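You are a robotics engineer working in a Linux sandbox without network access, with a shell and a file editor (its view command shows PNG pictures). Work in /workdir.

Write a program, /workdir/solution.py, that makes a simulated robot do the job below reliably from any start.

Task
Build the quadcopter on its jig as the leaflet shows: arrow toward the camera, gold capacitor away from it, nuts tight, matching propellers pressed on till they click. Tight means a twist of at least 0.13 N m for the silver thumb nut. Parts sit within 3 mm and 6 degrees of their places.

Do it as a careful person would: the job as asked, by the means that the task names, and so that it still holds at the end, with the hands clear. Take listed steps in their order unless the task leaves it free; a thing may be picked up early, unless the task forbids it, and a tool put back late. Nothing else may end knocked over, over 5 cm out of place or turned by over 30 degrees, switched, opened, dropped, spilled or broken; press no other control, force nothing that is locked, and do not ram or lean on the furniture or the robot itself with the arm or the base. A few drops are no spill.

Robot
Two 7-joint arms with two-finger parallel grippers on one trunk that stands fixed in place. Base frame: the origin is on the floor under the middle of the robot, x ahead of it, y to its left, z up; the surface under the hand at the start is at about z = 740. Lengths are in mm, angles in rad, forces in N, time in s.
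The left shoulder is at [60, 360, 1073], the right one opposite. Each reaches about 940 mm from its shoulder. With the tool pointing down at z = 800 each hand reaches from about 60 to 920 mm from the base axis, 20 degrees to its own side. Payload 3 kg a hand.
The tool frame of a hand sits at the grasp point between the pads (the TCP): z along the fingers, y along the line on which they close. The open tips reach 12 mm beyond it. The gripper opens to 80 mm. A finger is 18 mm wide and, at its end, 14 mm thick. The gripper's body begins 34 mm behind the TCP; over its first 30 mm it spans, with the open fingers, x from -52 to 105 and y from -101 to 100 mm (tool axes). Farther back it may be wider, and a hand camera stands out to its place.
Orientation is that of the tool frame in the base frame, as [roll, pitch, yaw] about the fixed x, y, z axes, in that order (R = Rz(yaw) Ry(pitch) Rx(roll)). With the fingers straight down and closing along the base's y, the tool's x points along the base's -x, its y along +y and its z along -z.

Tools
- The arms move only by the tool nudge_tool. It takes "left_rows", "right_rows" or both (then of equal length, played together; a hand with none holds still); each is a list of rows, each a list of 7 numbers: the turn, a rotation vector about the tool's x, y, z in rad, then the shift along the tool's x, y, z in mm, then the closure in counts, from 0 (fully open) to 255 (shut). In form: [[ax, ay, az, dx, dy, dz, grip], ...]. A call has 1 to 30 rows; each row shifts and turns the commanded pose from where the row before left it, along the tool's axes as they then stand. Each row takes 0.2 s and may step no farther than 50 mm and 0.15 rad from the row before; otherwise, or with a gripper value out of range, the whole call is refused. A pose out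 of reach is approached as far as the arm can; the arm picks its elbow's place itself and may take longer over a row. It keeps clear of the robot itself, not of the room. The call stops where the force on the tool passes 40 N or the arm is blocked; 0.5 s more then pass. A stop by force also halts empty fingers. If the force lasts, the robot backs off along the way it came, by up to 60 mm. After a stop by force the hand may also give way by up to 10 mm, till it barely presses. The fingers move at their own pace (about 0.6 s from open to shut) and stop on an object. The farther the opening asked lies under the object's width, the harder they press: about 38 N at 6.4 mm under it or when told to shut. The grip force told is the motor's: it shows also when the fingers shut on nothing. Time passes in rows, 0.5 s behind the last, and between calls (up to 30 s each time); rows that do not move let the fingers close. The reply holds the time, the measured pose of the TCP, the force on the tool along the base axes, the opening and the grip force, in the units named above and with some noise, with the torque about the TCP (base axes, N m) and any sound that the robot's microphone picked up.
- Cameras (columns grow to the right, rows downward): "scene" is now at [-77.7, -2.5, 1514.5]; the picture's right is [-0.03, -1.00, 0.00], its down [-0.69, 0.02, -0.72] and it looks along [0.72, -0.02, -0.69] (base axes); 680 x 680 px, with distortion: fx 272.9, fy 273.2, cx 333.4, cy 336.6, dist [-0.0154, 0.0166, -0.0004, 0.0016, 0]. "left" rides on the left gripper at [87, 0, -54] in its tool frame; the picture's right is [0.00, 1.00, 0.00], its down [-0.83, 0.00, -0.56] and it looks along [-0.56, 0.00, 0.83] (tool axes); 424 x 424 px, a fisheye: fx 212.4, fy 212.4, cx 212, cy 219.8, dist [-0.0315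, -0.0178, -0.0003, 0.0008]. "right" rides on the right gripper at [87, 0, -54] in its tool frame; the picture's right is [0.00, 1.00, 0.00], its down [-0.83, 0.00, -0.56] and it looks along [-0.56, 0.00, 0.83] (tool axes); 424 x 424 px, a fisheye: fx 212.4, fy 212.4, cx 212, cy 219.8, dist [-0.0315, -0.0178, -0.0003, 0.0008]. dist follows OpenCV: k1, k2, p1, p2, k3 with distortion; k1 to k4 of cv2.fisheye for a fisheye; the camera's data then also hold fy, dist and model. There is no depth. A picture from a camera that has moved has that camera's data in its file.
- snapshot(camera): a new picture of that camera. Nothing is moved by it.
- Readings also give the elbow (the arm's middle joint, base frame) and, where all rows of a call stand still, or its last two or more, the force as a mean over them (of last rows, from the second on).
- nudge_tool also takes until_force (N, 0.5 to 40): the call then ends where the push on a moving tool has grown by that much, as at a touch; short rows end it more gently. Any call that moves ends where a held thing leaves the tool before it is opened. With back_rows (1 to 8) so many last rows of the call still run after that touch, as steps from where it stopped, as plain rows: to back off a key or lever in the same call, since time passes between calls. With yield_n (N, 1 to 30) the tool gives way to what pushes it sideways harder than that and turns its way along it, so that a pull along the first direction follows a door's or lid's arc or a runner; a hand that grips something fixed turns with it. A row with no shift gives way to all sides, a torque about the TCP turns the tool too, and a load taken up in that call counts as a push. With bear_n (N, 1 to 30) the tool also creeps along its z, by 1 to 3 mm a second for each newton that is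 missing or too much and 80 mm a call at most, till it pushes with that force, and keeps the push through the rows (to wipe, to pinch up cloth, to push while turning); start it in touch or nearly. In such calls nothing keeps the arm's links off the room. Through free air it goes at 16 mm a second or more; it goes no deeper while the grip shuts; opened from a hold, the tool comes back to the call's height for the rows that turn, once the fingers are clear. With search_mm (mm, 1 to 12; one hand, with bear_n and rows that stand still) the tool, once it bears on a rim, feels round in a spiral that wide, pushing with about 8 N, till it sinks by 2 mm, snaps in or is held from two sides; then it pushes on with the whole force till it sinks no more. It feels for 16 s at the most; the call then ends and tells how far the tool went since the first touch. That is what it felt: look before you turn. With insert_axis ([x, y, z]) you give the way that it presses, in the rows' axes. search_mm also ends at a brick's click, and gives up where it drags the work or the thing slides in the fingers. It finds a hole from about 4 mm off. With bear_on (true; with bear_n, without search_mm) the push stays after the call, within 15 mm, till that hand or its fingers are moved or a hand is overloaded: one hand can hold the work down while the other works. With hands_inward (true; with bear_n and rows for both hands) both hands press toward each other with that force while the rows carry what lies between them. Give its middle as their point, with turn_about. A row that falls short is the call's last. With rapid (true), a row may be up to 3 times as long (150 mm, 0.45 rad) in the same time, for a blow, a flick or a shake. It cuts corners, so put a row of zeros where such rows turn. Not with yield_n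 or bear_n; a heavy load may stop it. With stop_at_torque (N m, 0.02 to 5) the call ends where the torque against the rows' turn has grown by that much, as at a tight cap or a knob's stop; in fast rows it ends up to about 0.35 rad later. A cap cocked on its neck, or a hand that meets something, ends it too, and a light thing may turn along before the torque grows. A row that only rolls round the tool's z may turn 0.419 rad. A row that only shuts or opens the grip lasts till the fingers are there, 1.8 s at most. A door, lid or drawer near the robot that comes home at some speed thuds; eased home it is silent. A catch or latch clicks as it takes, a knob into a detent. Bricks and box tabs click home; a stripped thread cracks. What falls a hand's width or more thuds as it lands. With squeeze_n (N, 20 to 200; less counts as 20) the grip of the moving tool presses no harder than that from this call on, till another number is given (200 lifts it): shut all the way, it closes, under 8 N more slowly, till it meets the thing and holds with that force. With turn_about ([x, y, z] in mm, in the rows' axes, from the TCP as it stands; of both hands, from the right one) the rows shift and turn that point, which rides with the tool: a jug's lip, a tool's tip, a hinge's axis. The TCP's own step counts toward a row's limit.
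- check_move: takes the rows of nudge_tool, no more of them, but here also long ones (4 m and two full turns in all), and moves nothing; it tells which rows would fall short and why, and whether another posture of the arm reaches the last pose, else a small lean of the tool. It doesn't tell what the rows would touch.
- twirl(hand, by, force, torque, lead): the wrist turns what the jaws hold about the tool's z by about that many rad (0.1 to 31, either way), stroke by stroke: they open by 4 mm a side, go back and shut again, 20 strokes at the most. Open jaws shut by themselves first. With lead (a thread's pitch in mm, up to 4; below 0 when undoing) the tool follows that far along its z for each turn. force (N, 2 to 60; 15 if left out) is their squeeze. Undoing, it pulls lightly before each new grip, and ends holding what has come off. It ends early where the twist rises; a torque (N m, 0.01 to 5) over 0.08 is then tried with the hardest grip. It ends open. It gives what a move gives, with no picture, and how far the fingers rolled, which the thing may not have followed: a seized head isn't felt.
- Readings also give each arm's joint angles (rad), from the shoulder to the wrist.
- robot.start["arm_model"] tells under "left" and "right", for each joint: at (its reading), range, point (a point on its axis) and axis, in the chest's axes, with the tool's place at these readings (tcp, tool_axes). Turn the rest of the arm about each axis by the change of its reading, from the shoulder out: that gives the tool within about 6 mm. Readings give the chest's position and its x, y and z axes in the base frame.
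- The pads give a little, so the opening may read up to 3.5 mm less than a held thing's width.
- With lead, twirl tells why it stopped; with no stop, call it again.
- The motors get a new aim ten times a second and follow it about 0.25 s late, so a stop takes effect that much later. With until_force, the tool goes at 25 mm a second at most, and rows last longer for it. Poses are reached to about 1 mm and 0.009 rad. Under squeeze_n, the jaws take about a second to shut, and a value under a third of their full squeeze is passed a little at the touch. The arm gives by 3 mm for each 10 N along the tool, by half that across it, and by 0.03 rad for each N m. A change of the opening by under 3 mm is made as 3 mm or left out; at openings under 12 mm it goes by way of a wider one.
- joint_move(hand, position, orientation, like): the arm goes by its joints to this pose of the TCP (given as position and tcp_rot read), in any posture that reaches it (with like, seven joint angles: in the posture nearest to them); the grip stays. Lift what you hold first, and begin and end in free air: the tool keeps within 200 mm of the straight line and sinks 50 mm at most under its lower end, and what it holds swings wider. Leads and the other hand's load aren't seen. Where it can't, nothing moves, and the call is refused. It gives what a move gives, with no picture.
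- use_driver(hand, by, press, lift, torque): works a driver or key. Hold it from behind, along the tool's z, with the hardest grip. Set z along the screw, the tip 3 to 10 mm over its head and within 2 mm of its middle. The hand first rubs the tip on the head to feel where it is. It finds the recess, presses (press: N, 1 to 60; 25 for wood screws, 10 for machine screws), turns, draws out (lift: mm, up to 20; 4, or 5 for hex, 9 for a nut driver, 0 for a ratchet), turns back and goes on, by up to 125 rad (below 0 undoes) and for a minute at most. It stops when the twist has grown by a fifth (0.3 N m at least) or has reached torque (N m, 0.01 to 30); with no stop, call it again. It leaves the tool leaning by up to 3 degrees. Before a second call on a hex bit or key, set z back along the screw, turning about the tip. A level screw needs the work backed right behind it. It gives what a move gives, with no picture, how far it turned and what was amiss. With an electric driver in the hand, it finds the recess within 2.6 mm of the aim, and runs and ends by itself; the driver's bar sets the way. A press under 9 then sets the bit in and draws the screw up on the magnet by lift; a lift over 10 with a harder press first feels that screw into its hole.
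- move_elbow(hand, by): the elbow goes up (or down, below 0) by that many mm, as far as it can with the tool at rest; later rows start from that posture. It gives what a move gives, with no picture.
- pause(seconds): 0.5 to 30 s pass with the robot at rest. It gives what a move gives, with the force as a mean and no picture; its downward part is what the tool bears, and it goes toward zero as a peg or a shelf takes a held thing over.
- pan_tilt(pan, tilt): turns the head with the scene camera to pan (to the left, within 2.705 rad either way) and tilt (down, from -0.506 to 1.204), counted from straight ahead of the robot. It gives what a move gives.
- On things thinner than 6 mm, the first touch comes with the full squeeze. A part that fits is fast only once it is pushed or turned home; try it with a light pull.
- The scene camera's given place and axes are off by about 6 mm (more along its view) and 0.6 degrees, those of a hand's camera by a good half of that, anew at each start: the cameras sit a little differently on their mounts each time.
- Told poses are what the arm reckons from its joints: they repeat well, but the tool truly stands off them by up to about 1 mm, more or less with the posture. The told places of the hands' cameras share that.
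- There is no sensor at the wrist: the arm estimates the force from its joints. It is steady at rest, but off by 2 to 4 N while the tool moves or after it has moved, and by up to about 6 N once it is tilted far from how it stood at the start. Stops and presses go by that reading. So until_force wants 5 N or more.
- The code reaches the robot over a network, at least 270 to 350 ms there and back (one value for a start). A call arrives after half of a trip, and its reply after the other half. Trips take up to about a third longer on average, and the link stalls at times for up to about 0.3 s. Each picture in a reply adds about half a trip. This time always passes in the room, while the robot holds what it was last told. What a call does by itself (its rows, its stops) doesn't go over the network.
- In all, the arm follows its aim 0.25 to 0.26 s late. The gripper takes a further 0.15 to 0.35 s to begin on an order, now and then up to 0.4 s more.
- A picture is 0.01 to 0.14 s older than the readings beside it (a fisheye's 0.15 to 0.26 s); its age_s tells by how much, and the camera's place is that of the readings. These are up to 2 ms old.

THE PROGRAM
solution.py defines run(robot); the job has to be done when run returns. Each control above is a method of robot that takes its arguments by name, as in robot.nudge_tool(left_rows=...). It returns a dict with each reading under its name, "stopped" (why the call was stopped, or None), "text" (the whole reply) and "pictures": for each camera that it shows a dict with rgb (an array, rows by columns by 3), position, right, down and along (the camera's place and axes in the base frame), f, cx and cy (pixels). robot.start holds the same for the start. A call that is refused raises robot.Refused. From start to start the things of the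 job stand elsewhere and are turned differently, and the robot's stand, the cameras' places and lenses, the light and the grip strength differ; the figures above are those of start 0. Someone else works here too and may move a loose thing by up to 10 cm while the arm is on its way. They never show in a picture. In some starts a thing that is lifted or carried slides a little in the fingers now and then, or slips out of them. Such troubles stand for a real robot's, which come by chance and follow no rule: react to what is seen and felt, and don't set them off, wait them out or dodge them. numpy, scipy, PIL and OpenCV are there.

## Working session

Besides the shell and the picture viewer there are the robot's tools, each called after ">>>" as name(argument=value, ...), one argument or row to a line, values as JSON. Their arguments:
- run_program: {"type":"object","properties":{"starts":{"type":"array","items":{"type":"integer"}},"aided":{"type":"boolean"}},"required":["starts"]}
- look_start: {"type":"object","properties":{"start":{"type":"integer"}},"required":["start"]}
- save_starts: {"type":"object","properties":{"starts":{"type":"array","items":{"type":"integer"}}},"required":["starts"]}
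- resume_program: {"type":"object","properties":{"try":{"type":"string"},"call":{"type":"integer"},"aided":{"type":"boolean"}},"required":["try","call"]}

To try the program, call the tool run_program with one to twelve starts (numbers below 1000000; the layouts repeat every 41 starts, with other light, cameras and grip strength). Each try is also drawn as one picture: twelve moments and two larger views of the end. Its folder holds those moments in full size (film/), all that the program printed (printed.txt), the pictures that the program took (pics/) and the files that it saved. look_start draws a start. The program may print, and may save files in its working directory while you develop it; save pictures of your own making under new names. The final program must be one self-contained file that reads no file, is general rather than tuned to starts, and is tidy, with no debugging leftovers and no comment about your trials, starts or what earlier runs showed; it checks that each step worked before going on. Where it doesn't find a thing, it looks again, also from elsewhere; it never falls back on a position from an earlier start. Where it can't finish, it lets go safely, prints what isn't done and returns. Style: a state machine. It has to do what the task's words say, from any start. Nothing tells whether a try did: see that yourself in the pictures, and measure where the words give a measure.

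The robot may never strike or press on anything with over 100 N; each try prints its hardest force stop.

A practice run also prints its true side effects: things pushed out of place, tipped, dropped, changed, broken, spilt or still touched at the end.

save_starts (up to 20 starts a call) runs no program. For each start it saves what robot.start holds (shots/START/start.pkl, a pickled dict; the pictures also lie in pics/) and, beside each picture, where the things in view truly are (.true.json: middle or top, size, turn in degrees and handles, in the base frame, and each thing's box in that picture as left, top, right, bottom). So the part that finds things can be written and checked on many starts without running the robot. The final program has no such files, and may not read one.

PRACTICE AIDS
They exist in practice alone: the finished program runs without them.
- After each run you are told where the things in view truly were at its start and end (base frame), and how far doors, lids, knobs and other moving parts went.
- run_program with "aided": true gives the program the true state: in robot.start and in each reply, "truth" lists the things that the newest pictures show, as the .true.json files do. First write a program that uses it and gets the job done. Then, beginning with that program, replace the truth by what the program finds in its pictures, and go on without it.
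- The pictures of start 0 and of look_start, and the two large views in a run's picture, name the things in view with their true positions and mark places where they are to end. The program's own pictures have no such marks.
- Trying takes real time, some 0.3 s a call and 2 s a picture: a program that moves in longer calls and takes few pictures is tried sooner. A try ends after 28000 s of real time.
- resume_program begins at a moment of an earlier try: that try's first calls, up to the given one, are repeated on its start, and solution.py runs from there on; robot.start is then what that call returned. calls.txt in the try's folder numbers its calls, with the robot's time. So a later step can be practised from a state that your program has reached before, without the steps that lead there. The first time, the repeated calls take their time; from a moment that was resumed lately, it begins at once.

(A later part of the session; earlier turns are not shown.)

>>> run_program(
  starts=[14,17,18,19,22,23,25,26],
  aided=false,
)

```text
start 14: the program ran to its end; ended at 1901 s after 663 calls; force stops 0; side effects: none; picture: runs/038_start14/film.png
truly, at the start (base frame, mm): orange motor arm middle [639.0, 437.0, 778.0], turned 11.0 degrees; green motor arm middle [650.0, 378.0, 778.0], turned 11.0 degrees; orange motor arm middle [673.0, 260.0, 778.0], turned 11.0 degrees; green motor arm middle [662.0, 319.0, 778.0], turned 11.0 degrees; speed controller middle [747.0, -186.0, 763.0], turned -73.0 degrees; flight controller middle [829.0, -160.0, 763.0], turned -73.0 degrees; top plate middle [828.0, -291.0, 765.0], turned -73.0 degrees; red sleeve middle [662.0, -197.0, 763.0], turned -73.0 degrees; red sleeve middle [680.0, -254.0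, 763.0], turned -73.0 degrees; red sleeve middle [698.0, -311.0, 763.0], turned -73.0 degrees; red sleeve middle [716.0, -369.0, 763.0], turned -73.0 degrees; small orange propeller middle [839.0, 345.0, 750.0], turned 6.0 degrees; small green propeller middle [882.0, 408.0, 750.0], turned -20.0 degrees; small orange propeller middle [854.0, 292.0, 750.0], turned 11.0 degrees; small green propeller middle [759.0, 140.0, 750.0], turned 5.0 degrees; silver thumb nut middle [600.0, -216.0, 755.0], turned -163.0 degrees
truly, at the end (base frame, mm): orange motor arm middle [697.0, 55.0, 780.0], turned 133.0 degrees; green motor arm middle [695.0, -53.0, 780.0], turned -136.0 degrees; orange motor arm middle [804.0, -53.0, 780.0], turned -44.0 degrees; green motor arm middle [804.0, 53.0, 780.0], turned 44.0 degrees; speed controller middle [754.0, 0.0, 774.0], turned -90.0 degrees; flight controller middle [750.0, 0.0, 783.0], turned -90.0 degrees; top plate middle [750.0, 0.0, 806.0], turned -90.0 degrees; red sleeve middle [782.0, -32.0, 784.0], turned -97.0 degrees; red sleeve middle [718.0, -32.0, 784.0], turned -56.0 degrees; red sleeve middle [718.0, 32.0, 784.0], turned -86.0 degrees; small orange propeller middle [664.0, 90.0, 797.0], turned -47.0 degrees; small green propeller middle [839.0, 87.0, 797.0], turned 45.0 degrees; small orange propeller middle [839.0, -87.0, 797.0], turned -45.0 degrees; small green propeller middle [660.0, -87.0, 797.0], turned -137.0 degrees; silver thumb nut middle [782.0, 32.0, 809.0], turned -177.0 degrees; silver thumb nut middle [782.0, -32.0, 809.0], turned 157.0 degrees
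The quadcopter is built.

start 17: the program ran to its end; ended at 2385 s after 847 calls; force stops 0; side effects: none; picture: runs/038_start17/film.png
truly, at the start (base frame, mm): orange motor arm middle [668.0, 401.0, 778.0], turned 1.0 degrees; green motor arm middle [670.0, 341.0, 778.0], turned 1.0 degrees; orange motor arm middle [672.0, 221.0, 778.0], turned 1.0 degrees; green motor arm middle [671.0, 281.0, 778.0], turned 1.0 degrees; speed controller middle [782.0, -226.0, 763.0], turned -80.0 degrees; flight controller middle [866.0, -211.0, 763.0], turned -80.0 degrees; top plate middle [848.0, -341.0, 765.0], turned -80.0 degrees; red sleeve middle [696.0, -225.0, 763.0], turned -80.0 degrees; red sleeve middle [706.0, -284.0, 763.0], turned -80.0 degrees; red sleeve middle [716.0, -343.0, 763.0], turned -80.0 degrees; red sleeve middle [726.0, -402.0, 763.0], turned -80.0 degrees; small orange propeller middle [909.0, 358.0, 750.0], turned -3.0 degrees; small green propeller middle [824.0, 419.0, 750.0], turned -5.0 degrees; small orange propeller middle [826.0, 302.0, 750.0], turned -13.0 degrees; small green propeller middle [845.0, 231.0, 750.0], turned -6.0 degrees; silver thumb nut middle [632.0, -236.0, 755.0], turned -170.0 degrees
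truly, at the end (base frame, mm): orange motor arm middle [696.0, 54.0, 780.0], turned 135.0 degrees; green motor arm middle [696.0, -54.0, 780.0], turned -135.0 degrees; orange motor arm middle [804.0, -52.0, 780.0], turned -44.0 degrees; green motor arm middle [803.0, 54.0, 780.0], turned 45.0 degrees; speed controller middle [753.0, 0.0, 774.0], turned -90.0 degrees; flight controller middle [750.0, 0.0, 783.0], turned -89.0 degrees; top plate middle [749.0, 0.0, 806.0], turned -90.0 degrees; red sleeve middle [782.0, -32.0, 784.0], turned -93.0 degrees; red sleeve middle [718.0, -32.0, 784.0], turned -43.0 degrees; red sleeve middle [717.0, 32.0, 784.0], turned -84.0 degrees; small orange propeller middle [661.0, 88.0, 797.0], turned -45.0 degrees; small green propeller middle [838.0, 89.0, 797.0], turned 46.0 degrees; small orange propeller middle [840.0, -86.0, 797.0], turned 136.0 degrees; small green propeller middle [662.0, -89.0, 797.0], turned 45.0 degrees; silver thumb nut middle [782.0, 32.0, 809.0], turned 161.0 degrees; silver thumb nut middle [782.0, -32.0, 809.0], turned 112.0 degrees
far right nut: the part slipped out of the fingers
near right propeller: the part has slid in the fingers
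near right propeller: the part lies differently than it seemed
The quadcopter is built.

start 18: the program ran to its end; ended at 1951 s after 524 calls; force stops 0; side effects: none; picture: runs/038_start18/film.png
truly, at the start (base frame, mm): orange motor arm middle [657.0, 351.0, 778.0], turned 6.0 degrees; green motor arm middle [663.0, 291.0, 778.0], turned 6.0 degrees; orange motor arm middle [675.0, 172.0, 778.0], turned 6.0 degrees; green motor arm middle [669.0, 232.0, 778.0], turned 6.0 degrees; speed controller middle [809.0, -208.0, 763.0], turned -87.0 degrees; flight controller middle [895.0, -203.0, 763.0], turned -87.0 degrees; top plate middle [863.0, -330.0, 765.0], turned -87.0 degrees; red sleeve middle [725.0, -198.0, 763.0], turned -87.0 degrees; red sleeve middle [728.0, -258.0, 763.0], turned -87.0 degrees; red sleeve middle [732.0, -318.0, 763.0], turned -87.0 degrees; red sleeve middle [735.0, -378.0, 763.0], turned -87.0 degrees; small orange propeller middle [834.0, 332.0, 750.0], turned 2.0 degrees; small green propeller middle [884.0, 411.0, 750.0], turned 10.0 degrees; small orange propeller middle [893.0, 276.0, 750.0], turned 10.0 degrees; small green propeller middle [851.0, 203.0, 750.0], turned 29.0 degrees; silver thumb nut middle [660.0, -202.0, 755.0], turned -177.0 degrees
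truly, at the end (base frame, mm): orange motor arm middle [697.0, 54.0, 780.0], turned 134.0 degrees; green motor arm middle [695.0, -53.0, 780.0], turned -136.0 degrees; orange motor arm middle [803.0, -53.0, 780.0], turned -44.0 degrees; green motor arm middle [804.0, 53.0, 780.0], turned 44.0 degrees; speed controller middle [754.0, 0.0, 774.0], turned -90.0 degrees; flight controller middle [750.0, 0.0, 783.0], turned -90.0 degrees; top plate middle [750.0, 0.0, 806.0], turned -90.0 degrees; red sleeve middle [781.0, -32.0, 784.0], turned -108.0 degrees; red sleeve middle [717.0, -32.0, 784.0], turned -73.0 degrees; red sleeve middle [718.0, 33.0, 784.0], turned -103.0 degrees; small orange propeller middle [834.0, 332.0, 750.0], turned 2.0 degrees; small green propeller middle [884.0, 411.0, 750.0], turned 10.0 degrees; small orange propeller middle [893.0, 276.0, 750.0], turned 10.0 degrees; small green propeller middle [851.0, 203.0, 750.0], turned 29.0 degrees; silver thumb nut middle [782.0, 32.0, 809.0], turned 158.0 degrees; silver thumb nut middle [782.0, -32.0, 809.0], turned 153.0 degrees
near left nut: the nut doesn't get tight
near left nut: the fingers didn't get round the part as they should
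near left nut: the fingers didn't get round the part as they should
near left nut: the part lies differently than it seemed
near left nut: the fingers didn't get round the part as they should
near left nut: the part lies differently than it seemed
near left nut: the fingers didn't get round the part as they should
near left nut: the part lies differently than it seemed
near left nut: the part lies differently than it seemed
Not done: near left nut, far right propeller, near right propeller, near left propeller, far left propeller

start 19: the program ran to its end; ended at 1904 s after 682 calls; force stops 0; side effects: none; picture: runs/038_start19/film.png
truly, at the start (base frame, mm): orange motor arm middle [637.0, 422.0, 778.0], turned -1.0 degrees; green motor arm middle [636.0, 362.0, 778.0], turned -1.0 degrees; orange motor arm middle [634.0, 242.0, 778.0], turned -1.0 degrees; green motor arm middle [635.0, 302.0, 778.0], turned -1.0 degrees; speed controller middle [802.0, -222.0, 763.0], turned -98.0 degrees; flight controller middle [887.0, -234.0, 763.0], turned -98.0 degrees; top plate middle [829.0, -352.0, 765.0], turned -98.0 degrees; red sleeve middle [721.0, -195.0, 763.0], turned -98.0 degrees; red sleeve middle [712.0, -255.0, 763.0], turned -98.0 degrees; red sleeve middle [704.0, -314.0, 763.0], turned -98.0 degrees; red sleeve middle [695.0, -374.0, 763.0], turned -98.0 degrees; small orange propeller middle [827.0, 352.0, 750.0], turned -8.0 degrees; small green propeller middle [792.0, 442.0, 750.0], turned 23.0 degrees; small orange propeller middle [872.0, 277.0, 750.0], turned 7.0 degrees; small green propeller middle [753.0, 127.0, 750.0], turned 18.0 degrees; silver thumb nut middle [656.0, -186.0, 755.0], turned 172.0 degrees
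truly, at the end (base frame, mm): orange motor arm middle [697.0, 55.0, 780.0], turned 133.0 degrees; green motor arm middle [696.0, -54.0, 780.0], turned -135.0 degrees; orange motor arm middle [803.0, -53.0, 780.0], turned -44.0 degrees; green motor arm middle [803.0, 53.0, 780.0], turned 45.0 degrees; speed controller middle [754.0, 0.0, 774.0], turned -90.0 degrees; flight controller middle [750.0, 0.0, 783.0], turned -90.0 degrees; top plate middle [750.0, 0.0, 806.0], turned -91.0 degrees; red sleeve middle [781.0, -32.0, 784.0], turned -127.0 degrees; red sleeve middle [718.0, -32.0, 784.0], turned -81.0 degrees; red sleeve middle [718.0, 32.0, 784.0], turned -108.0 degrees; small orange propeller middle [664.0, 91.0, 797.0], turned -47.0 degrees; small green propeller middle [838.0, 88.0, 797.0], turned 47.0 degrees; small orange propeller middle [838.0, -88.0, 797.0], turned -46.0 degrees; small green propeller middle [661.0, -89.0, 797.0], turned -136.0 degrees; silver thumb nut middle [782.0, 32.0, 809.0], turned 137.0 degrees; silver thumb nut middle [782.0, -32.0, 809.0], turned 123.0 degrees
The quadcopter is built.

start 22: the program ran to its end; ended at 1838 s after 650 calls; force stops 0; side effects: none; picture: runs/038_start22/film.png
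truly, at the start (base frame, mm): orange motor arm middle [653.0, 318.0, 778.0], turned 0.0 degrees; green motor arm middle [653.0, 258.0, 778.0], turned 0.0 degrees; orange motor arm middle [652.0, 138.0, 778.0], turned 0.0 degrees; green motor arm middle [653.0, 198.0, 778.0], turned 0.0 degrees; speed controller middle [822.0, -208.0, 763.0], turned -105.0 degrees; flight controller middle [905.0, -230.0, 763.0], turned -105.0 degrees; top plate middle [833.0, -340.0, 765.0], turned -105.0 degrees; red sleeve middle [745.0, -171.0, 763.0], turned -105.0 degrees; red sleeve middle [729.0, -229.0, 763.0], turned -105.0 degrees; red sleeve middle [713.0, -286.0, 763.0], turned -105.0 degrees; red sleeve middle [697.0, -344.0, 763.0], turned -105.0 degrees; small orange propeller middle [901.0, 338.0, 750.0], turned 9.0 degrees; small green propeller middle [899.0, 414.0, 750.0], turned 17.0 degrees; small orange propeller middle [818.0, 169.0, 750.0], turned -7.0 degrees; small green propeller middle [814.0, 271.0, 750.0], turned 4.0 degrees; silver thumb nut middle [682.0, -154.0, 755.0], turned 165.0 degrees
truly, at the end (base frame, mm): orange motor arm middle [696.0, 53.0, 780.0], turned 136.0 degrees; green motor arm middle [696.0, -54.0, 780.0], turned -135.0 degrees; orange motor arm middle [804.0, -53.0, 780.0], turned -43.0 degrees; green motor arm middle [803.0, 53.0, 780.0], turned 44.0 degrees; speed controller middle [754.0, 0.0, 774.0], turned -89.0 degrees; flight controller middle [750.0, 0.0, 783.0], turned -89.0 degrees; top plate middle [750.0, 0.0, 806.0], turned -89.0 degrees; red sleeve middle [782.0, -32.0, 784.0], turned -127.0 degrees; red sleeve middle [718.0, -32.0, 784.0], turned -100.0 degrees; red sleeve middle [718.0, 32.0, 784.0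], turned -118.0 degrees; small orange propeller middle [660.0, 87.0, 797.0], turned -45.0 degrees; small green propeller middle [838.0, 88.0, 797.0], turned 45.0 degrees; small orange propeller middle [840.0, -86.0, 797.0], turned -44.0 degrees; small green propeller middle [662.0, -89.0, 797.0], turned 45.0 degrees; silver thumb nut middle [782.0, 32.0, 809.0], turned 128.0 degrees; silver thumb nut middle [782.0, -32.0, 809.0], turned 114.0 degrees
The quadcopter is built.

start 23: the program ran to its end; ended at 4287 s after 680 calls; force stops 0; side effects: none; picture: runs/038_start23/film.png
truly, at the start (base frame, mm): orange motor arm middle [638.0, 373.0, 778.0], turned 3.0 degrees; green motor arm middle [642.0, 314.0, 778.0], turned 3.0 degrees; orange motor arm middle [649.0, 194.0, 778.0], turned 3.0 degrees; green motor arm middle [645.0, 254.0, 778.0], turned 3.0 degrees; speed controller middle [769.0, -280.0, 763.0], turned -90.0 degrees; flight controller middle [855.0, -279.0, 763.0], turned -90.0 degrees; top plate middle [815.0, -405.0, 765.0], turned -90.0 degrees; red sleeve middle [685.0, -265.0, 763.0], turned -90.0 degrees; red sleeve middle [685.0, -325.0, 763.0], turned -90.0 degrees; red sleeve middle [685.0, -385.0, 763.0], turned -90.0 degrees; red sleeve middle [685.0, -445.0, 763.0], turned -90.0 degrees; small orange propeller middle [879.0, 331.0, 750.0], turned 6.0 degrees; small green propeller middle [818.0, 401.0, 750.0], turned 10.0 degrees; small orange propeller middle [816.0, 262.0, 750.0], turned -4.0 degrees; small green propeller middle [801.0, 209.0, 750.0], turned -8.0 degrees; silver thumb nut middle [620.0, -265.0, 755.0], turned -180.0 degrees
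truly, at the end (base frame, mm): orange motor arm middle [696.0, 53.0, 780.0], turned 135.0 degrees; green motor arm middle [697.0, -55.0, 780.0], turned -134.0 degrees; orange motor arm middle [805.0, -52.0, 780.0], turned -43.0 degrees; green motor arm middle [802.0, 55.0, 780.0], turned 47.0 degrees; speed controller middle [754.0, 0.0, 774.0], turned -89.0 degrees; flight controller middle [750.0, 0.0, 783.0], turned -89.0 degrees; top plate middle [750.0, 0.0, 806.0], turned -89.0 degrees; red sleeve middle [782.0, -32.0, 784.0], turned -100.0 degrees; red sleeve middle [718.0, -33.0, 784.0], turned -78.0 degrees; red sleeve middle [718.0, 32.0, 784.0], turned -93.0 degrees; small orange propeller middle [879.0, 331.0, 750.0], turned 6.0 degrees; small green propeller middle [818.0, 401.0, 750.0], turned 10.0 degrees; small orange propeller middle [816.0, 262.0, 750.0], turned -4.0 degrees; small green propeller middle [801.0, 209.0, 750.0], turned -8.0 degrees; silver thumb nut middle [782.0, 32.0, 809.0], turned 167.0 degrees; silver thumb nut middle [782.0, -32.0, 809.0], turned 151.0 degrees
near right nut: the part isn't where it was seen
near right nut: the fingers didn't get round the part as they should
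near right nut: the nut doesn't get tight
near left nut: the nut doesn't get tight
near left nut: the nut doesn't get tight
near left nut: the nut doesn't get tight
near left nut: the fingers didn't get round the part as they should
near left nut: the fingers didn't get round the part as they should
near left nut: the fingers didn't get round the part as they should
near left nut: the fingers didn't get round the part as they should
near left nut: the part isn't where it was seen
near left nut: the part lies differently than it seemed
Not done: near left nut, far right propeller, near right propeller, near left propeller, far left propeller

start 25: the program ran to its end; ended at 2136 s after 749 calls; force stops 0; side effects: none; picture: runs/038_start25/film.png
truly, at the start (base frame, mm): orange motor arm middle [670.0, 327.0, 778.0], turned -9.0 degrees; green motor arm middle [661.0, 268.0, 778.0], turned -9.0 degrees; orange motor arm middle [641.0, 150.0, 778.0], turned -9.0 degrees; green motor arm middle [651.0, 209.0, 778.0], turned -9.0 degrees; speed controller middle [751.0, -240.0, 763.0], turned -93.0 degrees; flight controller middle [837.0, -244.0, 763.0], turned -93.0 degrees; top plate middle [791.0, -367.0, 765.0], turned -93.0 degrees; red sleeve middle [668.0, -221.0, 763.0], turned -93.0 degrees; red sleeve middle [665.0, -281.0, 763.0], turned -93.0 degrees; red sleeve middle [662.0, -341.0, 763.0], turned -93.0 degrees; red sleeve middle [659.0, -401.0, 763.0], turned -93.0 degrees; small orange propeller middle [876.0, 343.0, 750.0], turned 6.0 degrees; small green propeller middle [843.0, 434.0, 750.0], turned -29.0 degrees; small orange propeller middle [826.0, 285.0, 750.0], turned 10.0 degrees; small green propeller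 middle [846.0, 195.0, 750.0], turned -18.0 degrees; silver thumb nut middle [603.0, -218.0, 755.0], turned 177.0 degrees
truly, at the end (base frame, mm): orange motor arm middle [695.0, 54.0, 780.0], turned 136.0 degrees; green motor arm middle [696.0, -54.0, 780.0], turned -135.0 degrees; orange motor arm middle [804.0, -52.0, 780.0], turned -43.0 degrees; green motor arm middle [803.0, 54.0, 780.0], turned 45.0 degrees; speed controller middle [754.0, 0.0, 774.0], turned -89.0 degrees; flight controller middle [750.0, 0.0, 783.0], turned -89.0 degrees; top plate middle [750.0, 0.0, 806.0], turned -89.0 degrees; red sleeve middle [782.0, -31.0, 784.0], turned -106.0 degrees; red sleeve middle [718.0, -32.0, 784.0], turned -87.0 degrees; red sleeve middle [717.0, 32.0, 784.0], turned -108.0 degrees; small orange propeller middle [660.0, 88.0, 797.0], turned -44.0 degrees; small green propeller middle [837.0, 89.0, 797.0], turned 47.0 degrees; small orange propeller middle [840.0, -86.0, 797.0], turned 136.0 degrees; small green propeller middle [662.0, -89.0, 797.0], turned 44.0 degrees; silver thumb nut middle [782.0, 32.0, 809.0], turned 174.0 degrees; silver thumb nut middle [782.0, -32.0, 809.0], turned 127.0 degrees
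The quadcopter is built.

start 26: the program ran to its end; ended at 1928 s after 668 calls; force stops 0; side effects: none; picture: runs/038_start26/film.png
truly, at the start (base frame, mm): orange motor arm middle [646.0, 419.0, 778.0], turned 5.0 degrees; green motor arm middle [651.0, 359.0, 778.0], turned 5.0 degrees; orange motor arm middle [662.0, 240.0, 778.0], turned 5.0 degrees; green motor arm middle [657.0, 300.0, 778.0], turned 5.0 degrees; speed controller middle [781.0, -234.0, 763.0], turned -106.0 degrees; flight controller middle [864.0, -257.0, 763.0], turned -106.0 degrees; top plate middle [791.0, -366.0, 765.0], turned -106.0 degrees; red sleeve middle [704.0, -196.0, 763.0], turned -106.0 degrees; red sleeve middle [688.0, -254.0, 763.0], turned -106.0 degrees; red sleeve middle [672.0, -312.0, 763.0], turned -106.0 degrees; red sleeve middle [655.0, -370.0, 763.0], turned -106.0 degrees; small orange propeller middle [862.0, 338.0, 750.0], turned 3.0 degrees; small green propeller middle [827.0, 406.0, 750.0], turned 18.0 degrees; small orange propeller middle [825.0, 262.0, 750.0], turned -2.0 degrees; small green propeller middle [716.0, 129.0, 750.0], turned -27.0 degrees; silver thumb nut middle [642.0, -179.0, 755.0], turned 164.0 degrees
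truly, at the end (base frame, mm): orange motor arm middle [697.0, 54.0, 780.0], turned 134.0 degrees; green motor arm middle [695.0, -53.0, 780.0], turned -136.0 degrees; orange motor arm middle [803.0, -53.0, 780.0], turned -44.0 degrees; green motor arm middle [804.0, 53.0, 780.0], turned 44.0 degrees; speed controller middle [753.0, 0.0, 774.0], turned -90.0 degrees; flight controller middle [749.0, 0.0, 783.0], turned -90.0 degrees; top plate middle [750.0, 0.0, 806.0], turned -90.0 degrees; red sleeve middle [782.0, -32.0, 784.0], turned -119.0 degrees; red sleeve middle [717.0, -32.0, 784.0], turned -101.0 degrees; red sleeve middle [718.0, 32.0, 784.0], turned -120.0 degrees; small orange propeller middle [663.0, 90.0, 797.0], turned -46.0 degrees; small green propeller middle [839.0, 87.0, 797.0], turned 45.0 degrees; small orange propeller middle [838.0, -88.0, 797.0], turned 135.0 degrees; small green propeller middle [659.0, -87.0, 797.0], turned 44.0 degrees; silver thumb nut middle [782.0, 32.0, 809.0], turned 144.0 degrees; silver thumb nut middle [782.0, -32.0, 809.0], turned 102.0 degrees
The quadcopter is built.
```

```bash
cd /workdir; grep -n "PRINT" runs/038_start18/log.txt | head -2; n=$(grep -n "PRINT" runs/038_start18/log.txt | head -1 | cut -d: -f1); sed -n "$((n-28)),$((n+22))p" runs/038_start18/log.txt | cut -c1-330
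```

```text
533:   PRINT near left nut: the nut doesn't get tight
550:   PRINT near left nut: the fingers didn't get round the part as they should
[429] insert near left nut (1378s cpu 50)
   #430 t1375.1 nudge_tool {'until_force': 7.0} -> p[716.9, 32.1, 823.1] F[1.4, -0.1, 0.1] M[-0.1, -0.13, 0.01] g17.8/39.4 {'stopped': 'stopped in row 12 (right hand): the force on the tool change', 'stopped in row 12 (right hand)': 'the force on the tool changed by as much as was asked; the c'}
   part vs seat [ 0.11 -0.56  4.12  0.2  -0.16  0.  ] held [-0.6  -0.11 -0.24  0.04  0.    0.12]
[430] let_go near left nut (1383s cpu 50)
[432] inspect near left nut (1385s cpu 50)
   refine ['thumb nut'] [433] d [ 0.04  0.02 -0.09 -0.01  0.07 -0.  ] at [717.49  32.62 805.63   0.  ] tilt 0 agreed 0.98
[433] choose_part near left nut (1386s cpu 51)
   plan left grip [ -0.    0.  -17.5   0.    0.    0. ] open 13 cost 1.1  twist -4 spare 71
[433] measure_part near left nut (1386s cpu 51)
   refine ['thumb nut'] [440, 442] d [ 0.82 -0.29 -1.19  0.    0.    0.2 ] at [718.26  32.41 805.63   4.04] tilt 0 agreed 1.00
[442] grasp near left nut (1394s cpu 51)
   #444 t1398.5 nudge_tool {'until_force': 7.0} -> p[718.7, 32.3, 836.9] F[-0.4, -1.3, 0.6] M[0.08, -0.14, -0.21] g31.8/0.1 {}
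   #445 t1400.9 nudge_tool {'until_force': 7.0} -> p[718.3, 32.1, 822.5] F[0.1, -2.9, 0.6] M[0.31, -0.17, -0.07] g31.8/0.0 {}
   held [ 0.28  0.01 -0.33  0.02 -0.29 -0.  ] gap 17.8
[447] tighten near left nut (1398s cpu 51)
   #448 t1467.3 twirl {'hand': 'left', 'by': 31, 'force': 30, 'torque': 0.2, 'lead': 0.8} -> p[717.7, 31.9, 819.8] F[-0.3, -1.3, 0.9] M[-0.02, -0.23, -0.07] g28.8/0.1 {'fingers rolled': '19.373', 'strokes': '7'}
   #449 t1528.9 twirl {'hand': 'left', 'by': 31, 'force': 30, 'torque': 0.2, 'lead': 0.8} -> p[718.0, 31.4, 818.1] F[-0.1, -0.5, 0.9] M[0.0, -0.13, -0.26] g28.8/0.0 {'fingers rolled': '15.708', 'strokes': '6'}
   #450 t1592.9 twirl {'hand': 'left', 'by': 31, 'force': 30, 'torque': 0.2, 'lead': 0.8} -> p[718.4, 34.8, 818.3] F[1.1, -1.0, 0.6] M[0.19, 0.1, -0.1] g29.2/0.1 {'fingers rolled': '6.318', 'strokes': '8', 'q': '[-0.258, 1.363, 1.204, 1.299, -1.274, 1.285, -3.663]'}
   #451 t1621.1 twirl {'hand': 'left', 'by': 31, 'force': 30, 'torque': 0.2, 'lead': 0.8} -> p[718.3, 34.9, 818.2] F[1.9, -1.5, 0.6] M[0.25, 0.17, -0.04] g18.2/27.0 {'stopped': 'the arm has no room for the strokes', 'fingers rolled': '0.035', 'strokes': '5', 'q': '[-0.26, 1.367, 1.21, 1.295, -1.278, 1.292, -3.663]'}
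   #452 t1648.6 twirl {'hand': 'left', 'by': 31, 'force': 30, 'torque': 0.2, 'lead': 0.8} -> p[718.3, 34.9, 818.2] F[1.4, -1.8, 0.6] M[0.26, 0.01, -0.06] g18.2/27.0 {'stopped': 'the arm has no room for the strokes', 'fingers rolled': '0.035', 'strokes': '5', 'q': '[-0.262, 1.375, 1.22, 1.292, -1.286, 1.3, -3.663]'}
   #453 t1680.6 twirl {'hand': 'left', 'by': 31, 'force': 30, 'torque': 0.2, 'lead': 0.8} -> p[718.3, 35.0, 818.2] F[1.9, -1.2, 0.5] M[0.2, 0.19, 0.02] g18.2/27.2 {'stopped': 'the arm has no room for the strokes', 'fingers rolled': '0.035', 'strokes': '5', 'q': '[-0.262, 1.379, 1.223, 1.29, -1.288, 1.304, -3.663]'}
   #454 t1707.8 twirl {'hand': 'left', 'by': 31, 'force': 30, 'torque': 0.2, 'lead': 0.8} -> p[718.2, 35.0, 818.2] F[0.1, 0.1, 1.4] M[0.17, 0.07, -0.07] g18.2/27.1 {'stopped': 'the arm has no room for the strokes', 'fingers rolled': '0.035', 'strokes': '5', 'q': '[-0.262, 1.382, 1.227, 1.288, -1.292, 1.307, -3.663]'}
   #455 t1734.1 twirl {'hand': 'left', 'by': 31, 'force': 30, 'torque': 0.2, 'lead': 0.8} -> p[718.2, 35.0, 818.2] F[0.7, 0.2, 0.9] M[0.17, 0.11, -0.01] g18.2/26.8 {'stopped': 'the arm has no room for the strokes', 'fingers rolled': '0.035', 'strokes': '5', 'q': '[-0.262, 1.384, 1.229, 1.288, -1.292, 1.309, -3.663]'}
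   #456 t1762.2 twirl {'hand': 'left', 'by': 31, 'force': 30, 'torque': 0.2, 'lead': 0.8} -> p[718.2, 35.0, 818.2] F[-0.2, 0.0, 1.5] M[0.17, -0.01, -0.08] g18.2/26.5 {'stopped': 'the arm has no room for the strokes', 'fingers rolled': '0.035', 'strokes': '5', 'q': '[-0.264, 1.384, 1.23, 1.288, -1.293, 1.311, -3.663]'}
   #457 t1789.9 twirl {'hand': 'left', 'by': 31, 'force': 30, 'torque': 0.2, 'lead': 0.8} -> p[718.2, 35.0, 818.2] F[1.3, -0.8, 0.6] M[0.19, 0.12, -0.02] g18.2/27.3 {'stopped': 'the arm has no room for the strokes', 'fingers rolled': '0.035', 'strokes': '5', 'q': '[-0.264, 1.384, 1.23, 1.288, -1.293, 1.311, -3.663]'}
   #458 t1815.4 twirl {'hand': 'left', 'by': 31, 'force': 30, 'torque': 0.2, 'lead': 0.8} -> p[718.1, 35.1, 818.2] F[0.6, 0.2, 1.2] M[0.16, 0.09, 0.01] g18.2/26.6 {'stopped': 'the arm has no room for the strokes', 'fingers rolled': '0.035', 'strokes': '5', 'q': '[-0.264, 1.386, 1.232, 1.286, -1.293, 1.311, -3.663]'}
   #459 t1842.6 twirl {'hand': 'left', 'by': 31, 'force': 30, 'torque': 0.2, 'lead': 0.8} -> p[718.1, 35.1, 818.2] F[0.5, -0.6, 0.8] M[0.17, -0.07, -0.05] g18.2/26.8 {'stopped': 'the arm has no room for the strokes', 'fingers rolled': '0.035', 'strokes': '5', 'q': '[-0.264, 1.386, 1.232, 1.286, -1.293, 1.311, -3.663]'}
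   #460 t1871.3 twirl {'hand': 'left', 'by': 31, 'force': 30, 'torque': 0.2, 'lead': 0.8} -> p[718.1, 35.1, 818.1] F[0.3, -0.1, 1.4] M[0.15, -0.06, -0.05] g18.2/26.2 {'stopped': 'the arm has no room for the strokes', 'fingers rolled': '0.035', 'strokes': '5', 'q': '[-0.264, 1.386, 1.232, 1.286, -1.293, 1.312, -3.663]'}
   PRINT near left nut: the nut doesn't get tight
[460] let_go near left nut (2029s cpu 51)
   #461 t1872.7 nudge_tool {} -> p[718.1, 35.1, 818.1] F[1.2, -0.5, 0.7] M[0.15, 0.04, -0.02] g31.2/0.1 {'q': '[-0.264, 1.386, 1.232, 1.286, -1.293, 1.312, -3.663]'}
   #462 t1874.1 nudge_tool {} -> p[718.4, 35.0, 860.5] F[0.0, -1.2, -0.2] M[-0.22, -0.21, -0.31] g31.2/0.0 {'q': '[-0.307, 1.494, 1.468, 1.292, -1.473, 1.499, -3.643]'}
[462] inspect near left nut (2032s cpu 51)
   refine ['thumb nut'] [463] d [ 0.5   0.01 -1.36 -0.12  0.11  0.01] at [718.43  32.32 800.71  -0.01] tilt 0 agreed 1.00
[463] choose_part near left nut (2033s cpu 51)
   plan left grip [ -0.    0.  -17.5   0.    0.    0. ] open 13 cost 1.8  twist -4 spare 70
[463] measure_part near left nut (2033s cpu 51)
   #464 t1876.2 nudge_tool {} -> p[714.4, 36.5, 868.3] F[0.7, -0.8, 1.0] M[-0.01, -0.17, -0.01] g31.2/0.1 {'left hand out of reach, approached as far as the arm can': 'row 3 (row 3: joint 7 at its end (1 is at the shoulder); short by 2.0 mm and 0.105 rad)', 'q': '[-0.33, 1.567, 1.574, 1.318, -1.573, 1.58, -3.639]'}
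   #466 t1877.7 nudge_tool {} -> p[714.4, 36.5, 868.2] F[0.9, -0.8, 1.0] M[-0.03, -0.19, 0.01] g31.2/0.0 {'left hand out of reach, approached as far as the arm can': 'row 1 (row 1: joint 7 at its end (1 is at the shoulder); short by 2.0 mm and 0.122 rad)', 'q': '[-0.328, 1.567, 1.573, 1.316, -1.573, 1.58, -3.639]'}
   refine ['thumb nut'] [465, 467] d [ 1.16  2.89 -2.72 -0.    0.    0.1 ] at [718.45  31.88 801.46  23.46] tilt 0 agreed 1.00
[467] grasp near left nut (2036s cpu 52)
   #468 t1879.4 nudge_tool {} -> p[714.4, 36.5, 868.2] F[0.9, -0.9, 1.2] M[-0.02, -0.17, 0.02] g31.2/0.1 {'left hand out of reach, approached as far as the arm can': 'row 1 (row 1: joint 7 at its end (1 is at the shoulder); short by 1.0 mm and 0.122 rad)', 'q': '[-0.328, 1.567, 1.573, 1.316, -1.573, 1.58, -3.639]'}
   #469 t1880.4 nudge_tool {'until_force': 7.0} -> p[714.4, 36.5, 868.2] F[0.8, -0.8, 1.1] M[-0.02, -0.17, 0.01] g31.2/0.0 {'left hand out of reach, approached as far as the arm can': 'row 1 (row 1: joint 7 at its end (1 is at the shoulder); short by 2.0 mm and 0.122 rad)', 'q': '[-0.328, 1.567, 1.573, 1.316, -1.573, 1.58, -3.63
   #470 t1881.6 nudge_tool {} -> p[714.4, 36.5, 868.2] F[0.8, -0.7, 1.1] M[-0.02, -0.18, 0.0] g31.2/0.1 {'q': '[-0.328, 1.567, 1.573, 1.316, -1.573, 1.58, -3.639]'}
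   #471 t1883.0 nudge_tool {} -> p[714.2, 36.8, 909.7] F[1.4, 0.4, 0.5] M[-0.26, 0.0, -0.15] g31.2/0.0 {'q': '[-0.325, 1.545, 1.644, 1.309, -1.567, 1.653, -3.641]'}
   PRINT near left nut: the fingers didn't get round the part as they should
[471] take_stock near left nut (2038s cpu 52)
[471] choose_part near left nut (2038s cpu 52)
   plan left grip [ -0.    0.  -17.5   0.    0.    0. ] open 13 cost 2.3  twist -55 spare 70
[471] measure_part near left nut (2038s cpu 52)
   #472 t1884.5 nudge_tool {} -> p[714.2, 36.7, 909.8] F[1.3, 0.1, 0.7] M[-0.21, -0.02, -0.14] g31.2/0.1 {'left hand out of reach, approached as far as the arm can': 'row 3 (row 3: joint 7 at its end (1 is at the shoulder); short by 2.0 mm and 0.122 rad)', 'q': '[-0.323, 1.545, 1.644, 1.309, -1.567, 1.653, -3.641]'}
```

```bash
cd /workdir && for r in 038_start23 038_start18 038_start14; do echo == $r; grep -E "twirl|\] tighten|PRINT|joint_move" runs/$r/log.txt | sed -E "s/ M\[[^]]*\]//; s/'hand': //; s/, 'force.*lead': -?0.8//; s/ \([0-9]+s cpu.*//; s/'fingers rolled'/r/; s/'stopped': //; s/ F\[[^]]*\]//" | cut -c1-215 | awk '!/no room/ || c++<3' | head -48; done
```

```text
== 038_start23
[344] tighten far left nut
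   #345 t739.0 twirl {'left', 'by': 31} -> p[782.7, 31.9, 821.3] g29.2/0.0 {r: '19.548', 'strokes': '7'}
   #346 t800.7 twirl {'left', 'by': 31} -> p[783.2, 32.0, 819.1] g29.0/0.0 {r: '15.708', 'strokes': '6'}
   #347 t834.2 twirl {'left', 'by': 31} -> p[782.9, 32.2, 819.6] g29.0/0.1 {'the twist at the wrist rose to the torque asked for', r: '3.211', 'strokes': '4'}
   #348 t848.4 twirl {'left', 'by': 5} -> p[783.1, 32.4, 819.5] g29.0/0.0 {'the twist at the wrist rose to the torque asked for', r: '0.524', 'strokes': '2'}
   #349 t857.7 twirl {'left', 'by': 1.2, 'force': 60, 'torque': 0.35} -> p[784.2, 32.1, 819.7] g28.8/0.0 {r: '1.204', 'strokes': '2'}
[383] tighten far right nut
   #384 t977.1 twirl {'right', 'by': 31} -> p[781.3, -31.7, 821.0] g29.0/0.2 {r: '17.104', 'strokes': '6'}
   #385 t1039.1 twirl {'right', 'by': 31} -> p[780.9, -32.8, 817.9] g29.0/0.1 {r: '15.708', 'strokes': '6'}
   #386 t1074.5 twirl {'right', 'by': 31} -> p[780.9, -32.4, 817.5] g29.0/0.0 {'the twist at the wrist rose to the torque asked for', r: '4.992', 'strokes': '4'}
   #387 t1102.5 twirl {'right', 'by': 5} -> p[780.6, -32.6, 817.4] g29.0/0.0 {'the twist at the wrist rose to the torque asked for', r: '2.478', 'strokes': '4'}
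   #388 t1138.2 twirl {'right', 'by': 5} -> p[780.6, -33.0, 817.3] g29.0/0.1 {'the twist at the wrist rose to the torque asked for', r: '2.845', 'strokes': '5'}
   #389 t1175.9 twirl {'right', 'by': 5} -> p[781.0, -32.7, 817.4] g29.0/0.1 {'the twist at the wrist rose to the torque asked for', r: '3.857', 'strokes': '5'}
   #390 t1208.8 twirl {'right', 'by': 5} -> p[780.6, -32.1, 817.1] g29.2/0.0 {r: '4.992', 'strokes': '4'}
   #391 t1229.7 twirl {'right', 'by': 31} -> p[780.7, -31.9, 816.8] g29.0/0.0 {'the twist at the wrist rose to the torque asked for', r: '0.192', 'strokes': '2'}
   #392 t1267.2 twirl {'right', 'by': 5} -> p[780.5, -32.4, 816.7] g29.0/0.0 {'the twist at the wrist rose to the torque asked for', r: '4.416', 'strokes': '5'}
   #393 t1300.2 twirl {'right', 'by': 5} -> p[781.0, -33.0, 817.0] g29.0/0.0 {'the twist at the wrist rose to the torque asked for', r: '1.414', 'strokes': '4'}
   #394 t1312.6 twirl {'right', 'by': 5} -> p[781.0, -33.2, 817.0] g29.0/0.0 {'the twist at the wrist rose to the torque asked for', r: '0.035', 'strokes': '2'}
   #395 t1321.3 twirl {'right', 'by': 1.2, 'force': 60, 'torque': 0.35} -> p[780.4, -32.6, 817.0] g29.0/0.0 {r: '1.204', 'strokes': '2'}
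   PRINT near right nut: the part isn't where it was seen
   PRINT near right nut: the fingers didn't get round the part as they should
[463] tighten near right nut
   #464 t1512.1 twirl {'right', 'by': 31} -> p[717.5, -32.7, 819.9] g29.0/0.1 {r: '17.802', 'strokes': '7'}
   #465 t1574.0 twirl {'right', 'by': 31} -> p[717.7, -32.2, 817.5] g29.0/0.1 {r: '15.708', 'strokes': '6'}
   #466 t1611.1 twirl {'right', 'by': 31} -> p[717.3, -31.2, 817.6] g29.0/0.1 {'the twist at the wrist rose to the torque asked for', r: '4.59', 'strokes': '4'}
   #467 t1644.5 twirl {'right', 'by': 5} -> p[717.0, -31.7, 817.3] g29.2/0.1 {r: '4.992', 'strokes': '5'}
   #468 t1707.4 twirl {'right', 'by': 31} -> p[716.9, -31.4, 817.4] g29.0/0.0 {r: '9.599', 'strokes': '7'}
   #469 t1769.5 twirl {'right', 'by': 31} -> p[717.3, -31.2, 817.2] g29.0/0.0 {'the twist at the wrist rose to the torque asked for', r: '4.084', 'strokes': '7'}
   #470 t1781.0 twirl {'right', 'by': 5} -> p[717.0, -31.3, 817.1] g29.2/0.0 {r: '4.992', 'strokes': '2'}
   #471 t1801.9 twirl {'right', 'by': 31} -> p[716.9, -31.3, 817.2] g29.0/0.1 {'the twist at the wrist rose to the torque asked for', r: '0.192', 'strokes': '2'}
   #472 t1834.8 twirl {'right', 'by': 5} -> p[715.9, -30.8, 817.1] g29.0/0.1 {r: '4.992', 'strokes': '5'}
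   #473 t1847.1 twirl {'right', 'by': 31} -> p[716.3, -30.9, 817.3] g29.0/0.1 {'the twist at the wrist rose to the torque asked for', r: '0.035', 'strokes': '2'}
   PRINT near right nut: the nut doesn't get tight
[487] tighten near right nut
   #488 t1910.9 twirl {'right', 'by': 31} -> p[716.7, -31.6, 818.2] g29.0/0.0 {'the twist at the wrist rose to the torque asked for', r: '2.094', 'strokes': '6'}
   #489 t1942.6 twirl {'right', 'by': 5} -> p[717.1, -31.7, 818.3] g29.0/0.0 {r: '4.992', 'strokes': '5'}
   #490 t1955.2 twirl {'right', 'by': 31} -> p[717.2, -32.2, 817.9] g29.0/0.1 {'the twist at the wrist rose to the torque asked for', r: '0.017', 'strokes': '2'}
   #491 t1995.4 twirl {'right', 'by': 5} -> p[716.7, -32.1, 818.4] g29.2/0.1 {r: '4.992', 'strokes': '5'}
   #492 t2007.6 twirl {'right', 'by': 31} -> p[716.6, -31.7, 818.7] g29.0/0.1 {'the twist at the wrist rose to the torque asked for', r: '0.192', 'strokes': '2'}
   #493 t2047.5 twirl {'right', 'by': 5} -> p[716.9, -31.9, 818.8] g29.2/0.1 {r: '4.992', 'strokes': '5'}
   #494 t2075.3 twirl {'right', 'by': 31} -> p[716.5, -31.7, 818.9] g29.0/0.0 {'the twist at the wrist rose to the torque asked for', r: '2.775', 'strokes': '4'}
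   #495 t2108.2 twirl {'right', 'by': 5} -> p[716.5, -30.7, 818.9] g29.2/0.0 {r: '4.992', 'strokes': '4'}
   #496 t2169.3 twirl {'right', 'by': 31} -> p[717.4, -32.2, 819.2] g29.0/0.0 {'the twist at the wrist rose to the torque asked for', r: '6.72', 'strokes': '7'}
   #497 t2194.7 twirl {'right', 'by': 5} -> p[717.5, -31.1, 819.1] g29.0/0.0 {'the twist at the wrist rose to the torque asked for', r: '1.134', 'strokes': '3'}
   #498 t2231.9 twirl {'right', 'by': 5} -> p[717.1, -31.2, 819.3] g29.0/0.1 {'the twist at the wrist rose to the torque asked for', r: '2.845', 'strokes': '5'}
   #499 t2271.8 twirl {'right', 'by': 5} -> p[716.8, -31.3, 819.3] g29.2/0.1 {r: '4.992', 'strokes': '6'}
   #500 t2284.6 twirl {'right', 'by': 31} -> p[716.7, -31.3, 819.3] g29.0/0.0 {'the twist at the wrist rose to the torque asked for', r: '0.192', 'strokes': '2'}
   #501 t2335.0 twirl {'right', 'by': 5} -> p[716.8, -31.5, 819.1] g29.0/0.1 {'the twist at the wrist rose to the torque asked for', r: '4.782', 'strokes': '6'}
== 038_start18
[330] tighten far left nut
   #331 t704.1 twirl {'left', 'by': 31} -> p[781.8, 32.5, 820.2] g28.8/0.1 {r: '19.722', 'strokes': '7'}
   #332 t765.6 twirl {'left', 'by': 31} -> p[782.0, 32.7, 817.8] g28.8/0.0 {r: '15.533', 'strokes': '6'}
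   #333 t790.6 twirl {'left', 'by': 31} -> p[782.0, 31.9, 817.5] g29.0/0.0 {'the twist at the wrist rose to the torque asked for', r: '2.374', 'strokes': '3'}
   #334 t803.6 twirl {'left', 'by': 5} -> p[782.0, 31.4, 817.7] g28.8/0.1 {'the twist at the wrist rose to the torque asked for', r: '0.035', 'strokes': '2'}
   #335 t812.2 twirl {'left', 'by': 1.2, 'force': 60, 'torque': 0.35} -> p[782.1, 32.2, 817.7] g28.8/0.1 {r: '1.204', 'strokes': '2'}
[368] tighten far right nut
   #369 t930.6 twirl {'right', 'by': 31} -> p[782.4, -32.6, 821.7] g28.8/0.1 {r: '17.104', 'strokes': '6'}
   #370 t991.9 twirl {'right', 'by': 31} -> p[781.4, -31.7, 819.8] g28.8/0.1 {r: '15.708', 'strokes': '6'}
   #371 t1027.4 twirl {'right', 'by': 31} -> p[782.1, -32.1, 819.6] g28.8/0.0 {'the twist at the wrist rose to the torque asked for', r: '5.009', 'strokes': '4'}
   #372 t1041.5 twirl {'right', 'by': 5} -> p[782.2, -32.5, 819.7] g28.8/0.0 {'the twist at the wrist rose to the torque asked for', r: '0.506', 'strokes': '2'}
   #373 t1050.7 twirl {'right', 'by': 1.2, 'force': 60, 'torque': 0.35} -> p[781.5, -32.4, 819.4] g28.8/0.0 {r: '1.204', 'strokes': '2'}
[406] tighten near right nut
   #407 t1162.6 twirl {'right', 'by': 31} -> p[717.6, -32.2, 821.7] g29.0/0.1 {r: '17.802', 'strokes': '7'}
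   #408 t1223.9 twirl {'right', 'by': 31} -> p[718.5, -32.6, 819.0] g28.8/0.0 {r: '15.708', 'strokes': '6'}
   #409 t1259.2 twirl {'right', 'by': 31} -> p[717.4, -31.9, 818.7] g28.8/0.1 {'the twist at the wrist rose to the torque asked for', r: '4.102', 'strokes': '4'}
   #410 t1287.6 twirl {'right', 'by': 5} -> p[717.3, -31.6, 818.6] g28.8/0.1 {'the twist at the wrist rose to the torque asked for', r: '2.094', 'strokes': '4'}
   #411 t1323.0 twirl {'right', 'by': 5} -> p[717.3, -31.5, 819.0] g28.8/0.0 {'the twist at the wrist rose to the torque asked for', r: '3.194', 'strokes': '5'}
   #412 t1336.8 twirl {'right', 'by': 5} -> p[717.1, -31.3, 819.0] g28.8/0.0 {'the twist at the wrist rose to the torque asked for', r: '0.384', 'strokes': '2'}
   #413 t1345.3 twirl {'right', 'by': 1.2, 'force': 60, 'torque': 0.35} -> p[717.3, -30.8, 819.1] g28.8/0.0 {r: '1.204', 'strokes': '2'}
[447] tighten near left nut
   #448 t1467.3 twirl {'left', 'by': 31} -> p[717.7, 31.9, 819.8] g28.8/0.1 {r: '19.373', 'strokes': '7'}
   #449 t1528.9 twirl {'left', 'by': 31} -> p[718.0, 31.4, 818.1] g28.8/0.0 {r: '15.708', 'strokes': '6'}
   #450 t1592.9 twirl {'left', 'by': 31} -> p[718.4, 34.8, 818.3] g29.2/0.1 {r: '6.318', 'strokes': '8', 'q': '[-0.258, 1.363, 1.204, 1.299, -1.274, 1.285, -3.663]'}
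   #451 t1621.1 twirl {'left', 'by': 31} -> p[718.3, 34.9, 818.2] g18.2/27.0 {'the arm has no room for the strokes', r: '0.035', 'strokes': '5', 'q': '[-0.26, 1.367, 1.21, 1.295, -1.278, 1.292, -3.663]'}
   #452 t1648.6 twirl {'left', 'by': 31} -> p[718.3, 34.9, 818.2] g18.2/27.0 {'the arm has no room for the strokes', r: '0.035', 'strokes': '5', 'q': '[-0.262, 1.375, 1.22, 1.292, -1.286, 1.3, -3.663]'}
   #453 t1680.6 twirl {'left', 'by': 31} -> p[718.3, 35.0, 818.2] g18.2/27.2 {'the arm has no room for the strokes', r: '0.035', 'strokes': '5', 'q': '[-0.262, 1.379, 1.223, 1.29, -1.288, 1.304, -3.663]'}
   PRINT near left nut: the nut doesn't get tight
   PRINT near left nut: the fingers didn't get round the part as they should
   PRINT near left nut: the fingers didn't get round the part as they should
   PRINT near left nut: the part lies differently than it seemed
   PRINT near left nut: the fingers didn't get round the part as they should
   PRINT near left nut: the part lies differently than it seemed
   PRINT near left nut: the fingers didn't get round the part as they should
   PRINT near left nut: the part lies differently than it seemed
   PRINT near left nut: the part lies differently than it seemed
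   PRINT Not done: near left nut, far right propeller, near right propeller, near left propeller, far left propeller
== 038_start14
[334] tighten far left nut
   #335 t725.3 twirl {'left', 'by': 31} -> p[782.0, 31.7, 820.0] g29.0/0.0 {r: '19.548', 'strokes': '7'}
   #336 t786.3 twirl {'left', 'by': 31} -> p[781.4, 31.8, 818.0] g29.0/0.1 {r: '15.708', 'strokes': '6'}
   #337 t811.3 twirl {'left', 'by': 31} -> p[781.5, 31.0, 817.5] g29.0/0.2 {'the twist at the wrist rose to the torque asked for', r: '2.356', 'strokes': '3'}
   #338 t823.4 twirl {'left', 'by': 5} -> p[781.3, 30.5, 817.7] g29.0/0.0 {'the twist at the wrist rose to the torque asked for', r: '0.035', 'strokes': '2'}
   #339 t839.5 twirl {'left', 'by': 1.2, 'force': 60, 'torque': 0.35} -> p[782.0, 30.8, 817.7] g28.8/0.1 {r: '1.204', 'strokes': '2'}
[371] tighten far right nut
   #372 t955.9 twirl {'right', 'by': 31} -> p[781.9, -32.7, 821.2] g29.0/0.1 {r: '17.104', 'strokes': '6'}
   #373 t1017.3 twirl {'right', 'by': 31} -> p[781.9, -32.5, 819.2] g29.0/0.2 {r: '15.708', 'strokes': '6'}
   #374 t1052.9 twirl {'right', 'by': 31} -> p[782.1, -32.2, 818.5] g29.0/0.1 {'the twist at the wrist rose to the torque asked for', r: '4.992', 'strokes': '4'}
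   #375 t1065.2 twirl {'right', 'by': 5} -> p[782.1, -32.3, 818.5] g29.0/0.1 {'the twist at the wrist rose to the torque asked for', r: '0.035', 'strokes': '2'}
   #376 t1073.9 twirl {'right', 'by': 1.2, 'force': 60, 'torque': 0.35} -> p[782.5, -33.3, 818.2] g28.8/0.1 {r: '1.204', 'strokes': '2'}
[409] tighten near right nut
   #410 t1186.7 twirl {'right', 'by': 31} -> p[718.0, -32.5, 822.9] g29.0/0.0 {r: '17.802', 'strokes': '7'}
   #411 t1247.5 twirl {'right', 'by': 31} -> p[718.4, -32.6, 821.3] g29.0/0.0 {r: '15.708', 'strokes': '6'}
   #412 t1282.7 twirl {'right', 'by': 31} -> p[718.1, -33.0, 820.9] g29.0/0.2 {'the twist at the wrist rose to the torque asked for', r: '4.555', 'strokes': '4'}
   #413 t1297.4 twirl {'right', 'by': 5} -> p[717.8, -31.8, 821.1] g29.0/0.2 {'the twist at the wrist rose to the torque asked for', r: '0.524', 'strokes': '2'}
   #414 t1306.1 twirl {'right', 'by': 1.2, 'force': 60, 'torque': 0.35} -> p[717.9, -32.1, 821.2] g28.8/0.1 {r: '1.204', 'strokes': '2'}
[446] tighten near left nut
   #447 t1428.6 twirl {'left', 'by': 31} -> p[717.6, 31.2, 820.1] g29.0/0.0 {r: '19.373', 'strokes': '7'}
   #448 t1489.8 twirl {'left', 'by': 31} -> p[717.5, 31.1, 818.7] g29.0/0.0 {r: '15.708', 'strokes': '6'}
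   #449 t1514.7 twirl {'left', 'by': 31} -> p[718.3, 32.1, 818.4] g29.0/0.0 {'the twist at the wrist rose to the torque asked for', r: '2.356', 'strokes': '3'}
   #450 t1528.8 twirl {'left', 'by': 5} -> p[718.6, 32.0, 818.3] g29.0/0.0 {'the twist at the wrist rose to the torque asked for', r: '0.576', 'strokes': '2'}
   #451 t1544.0 twirl {'left', 'by': 1.2, 'force': 60, 'torque': 0.35} -> p[718.8, 31.8, 818.1] g29.1/0.1 {r: '1.204', 'strokes': '2'}
   PRINT The quadcopter is built.
```

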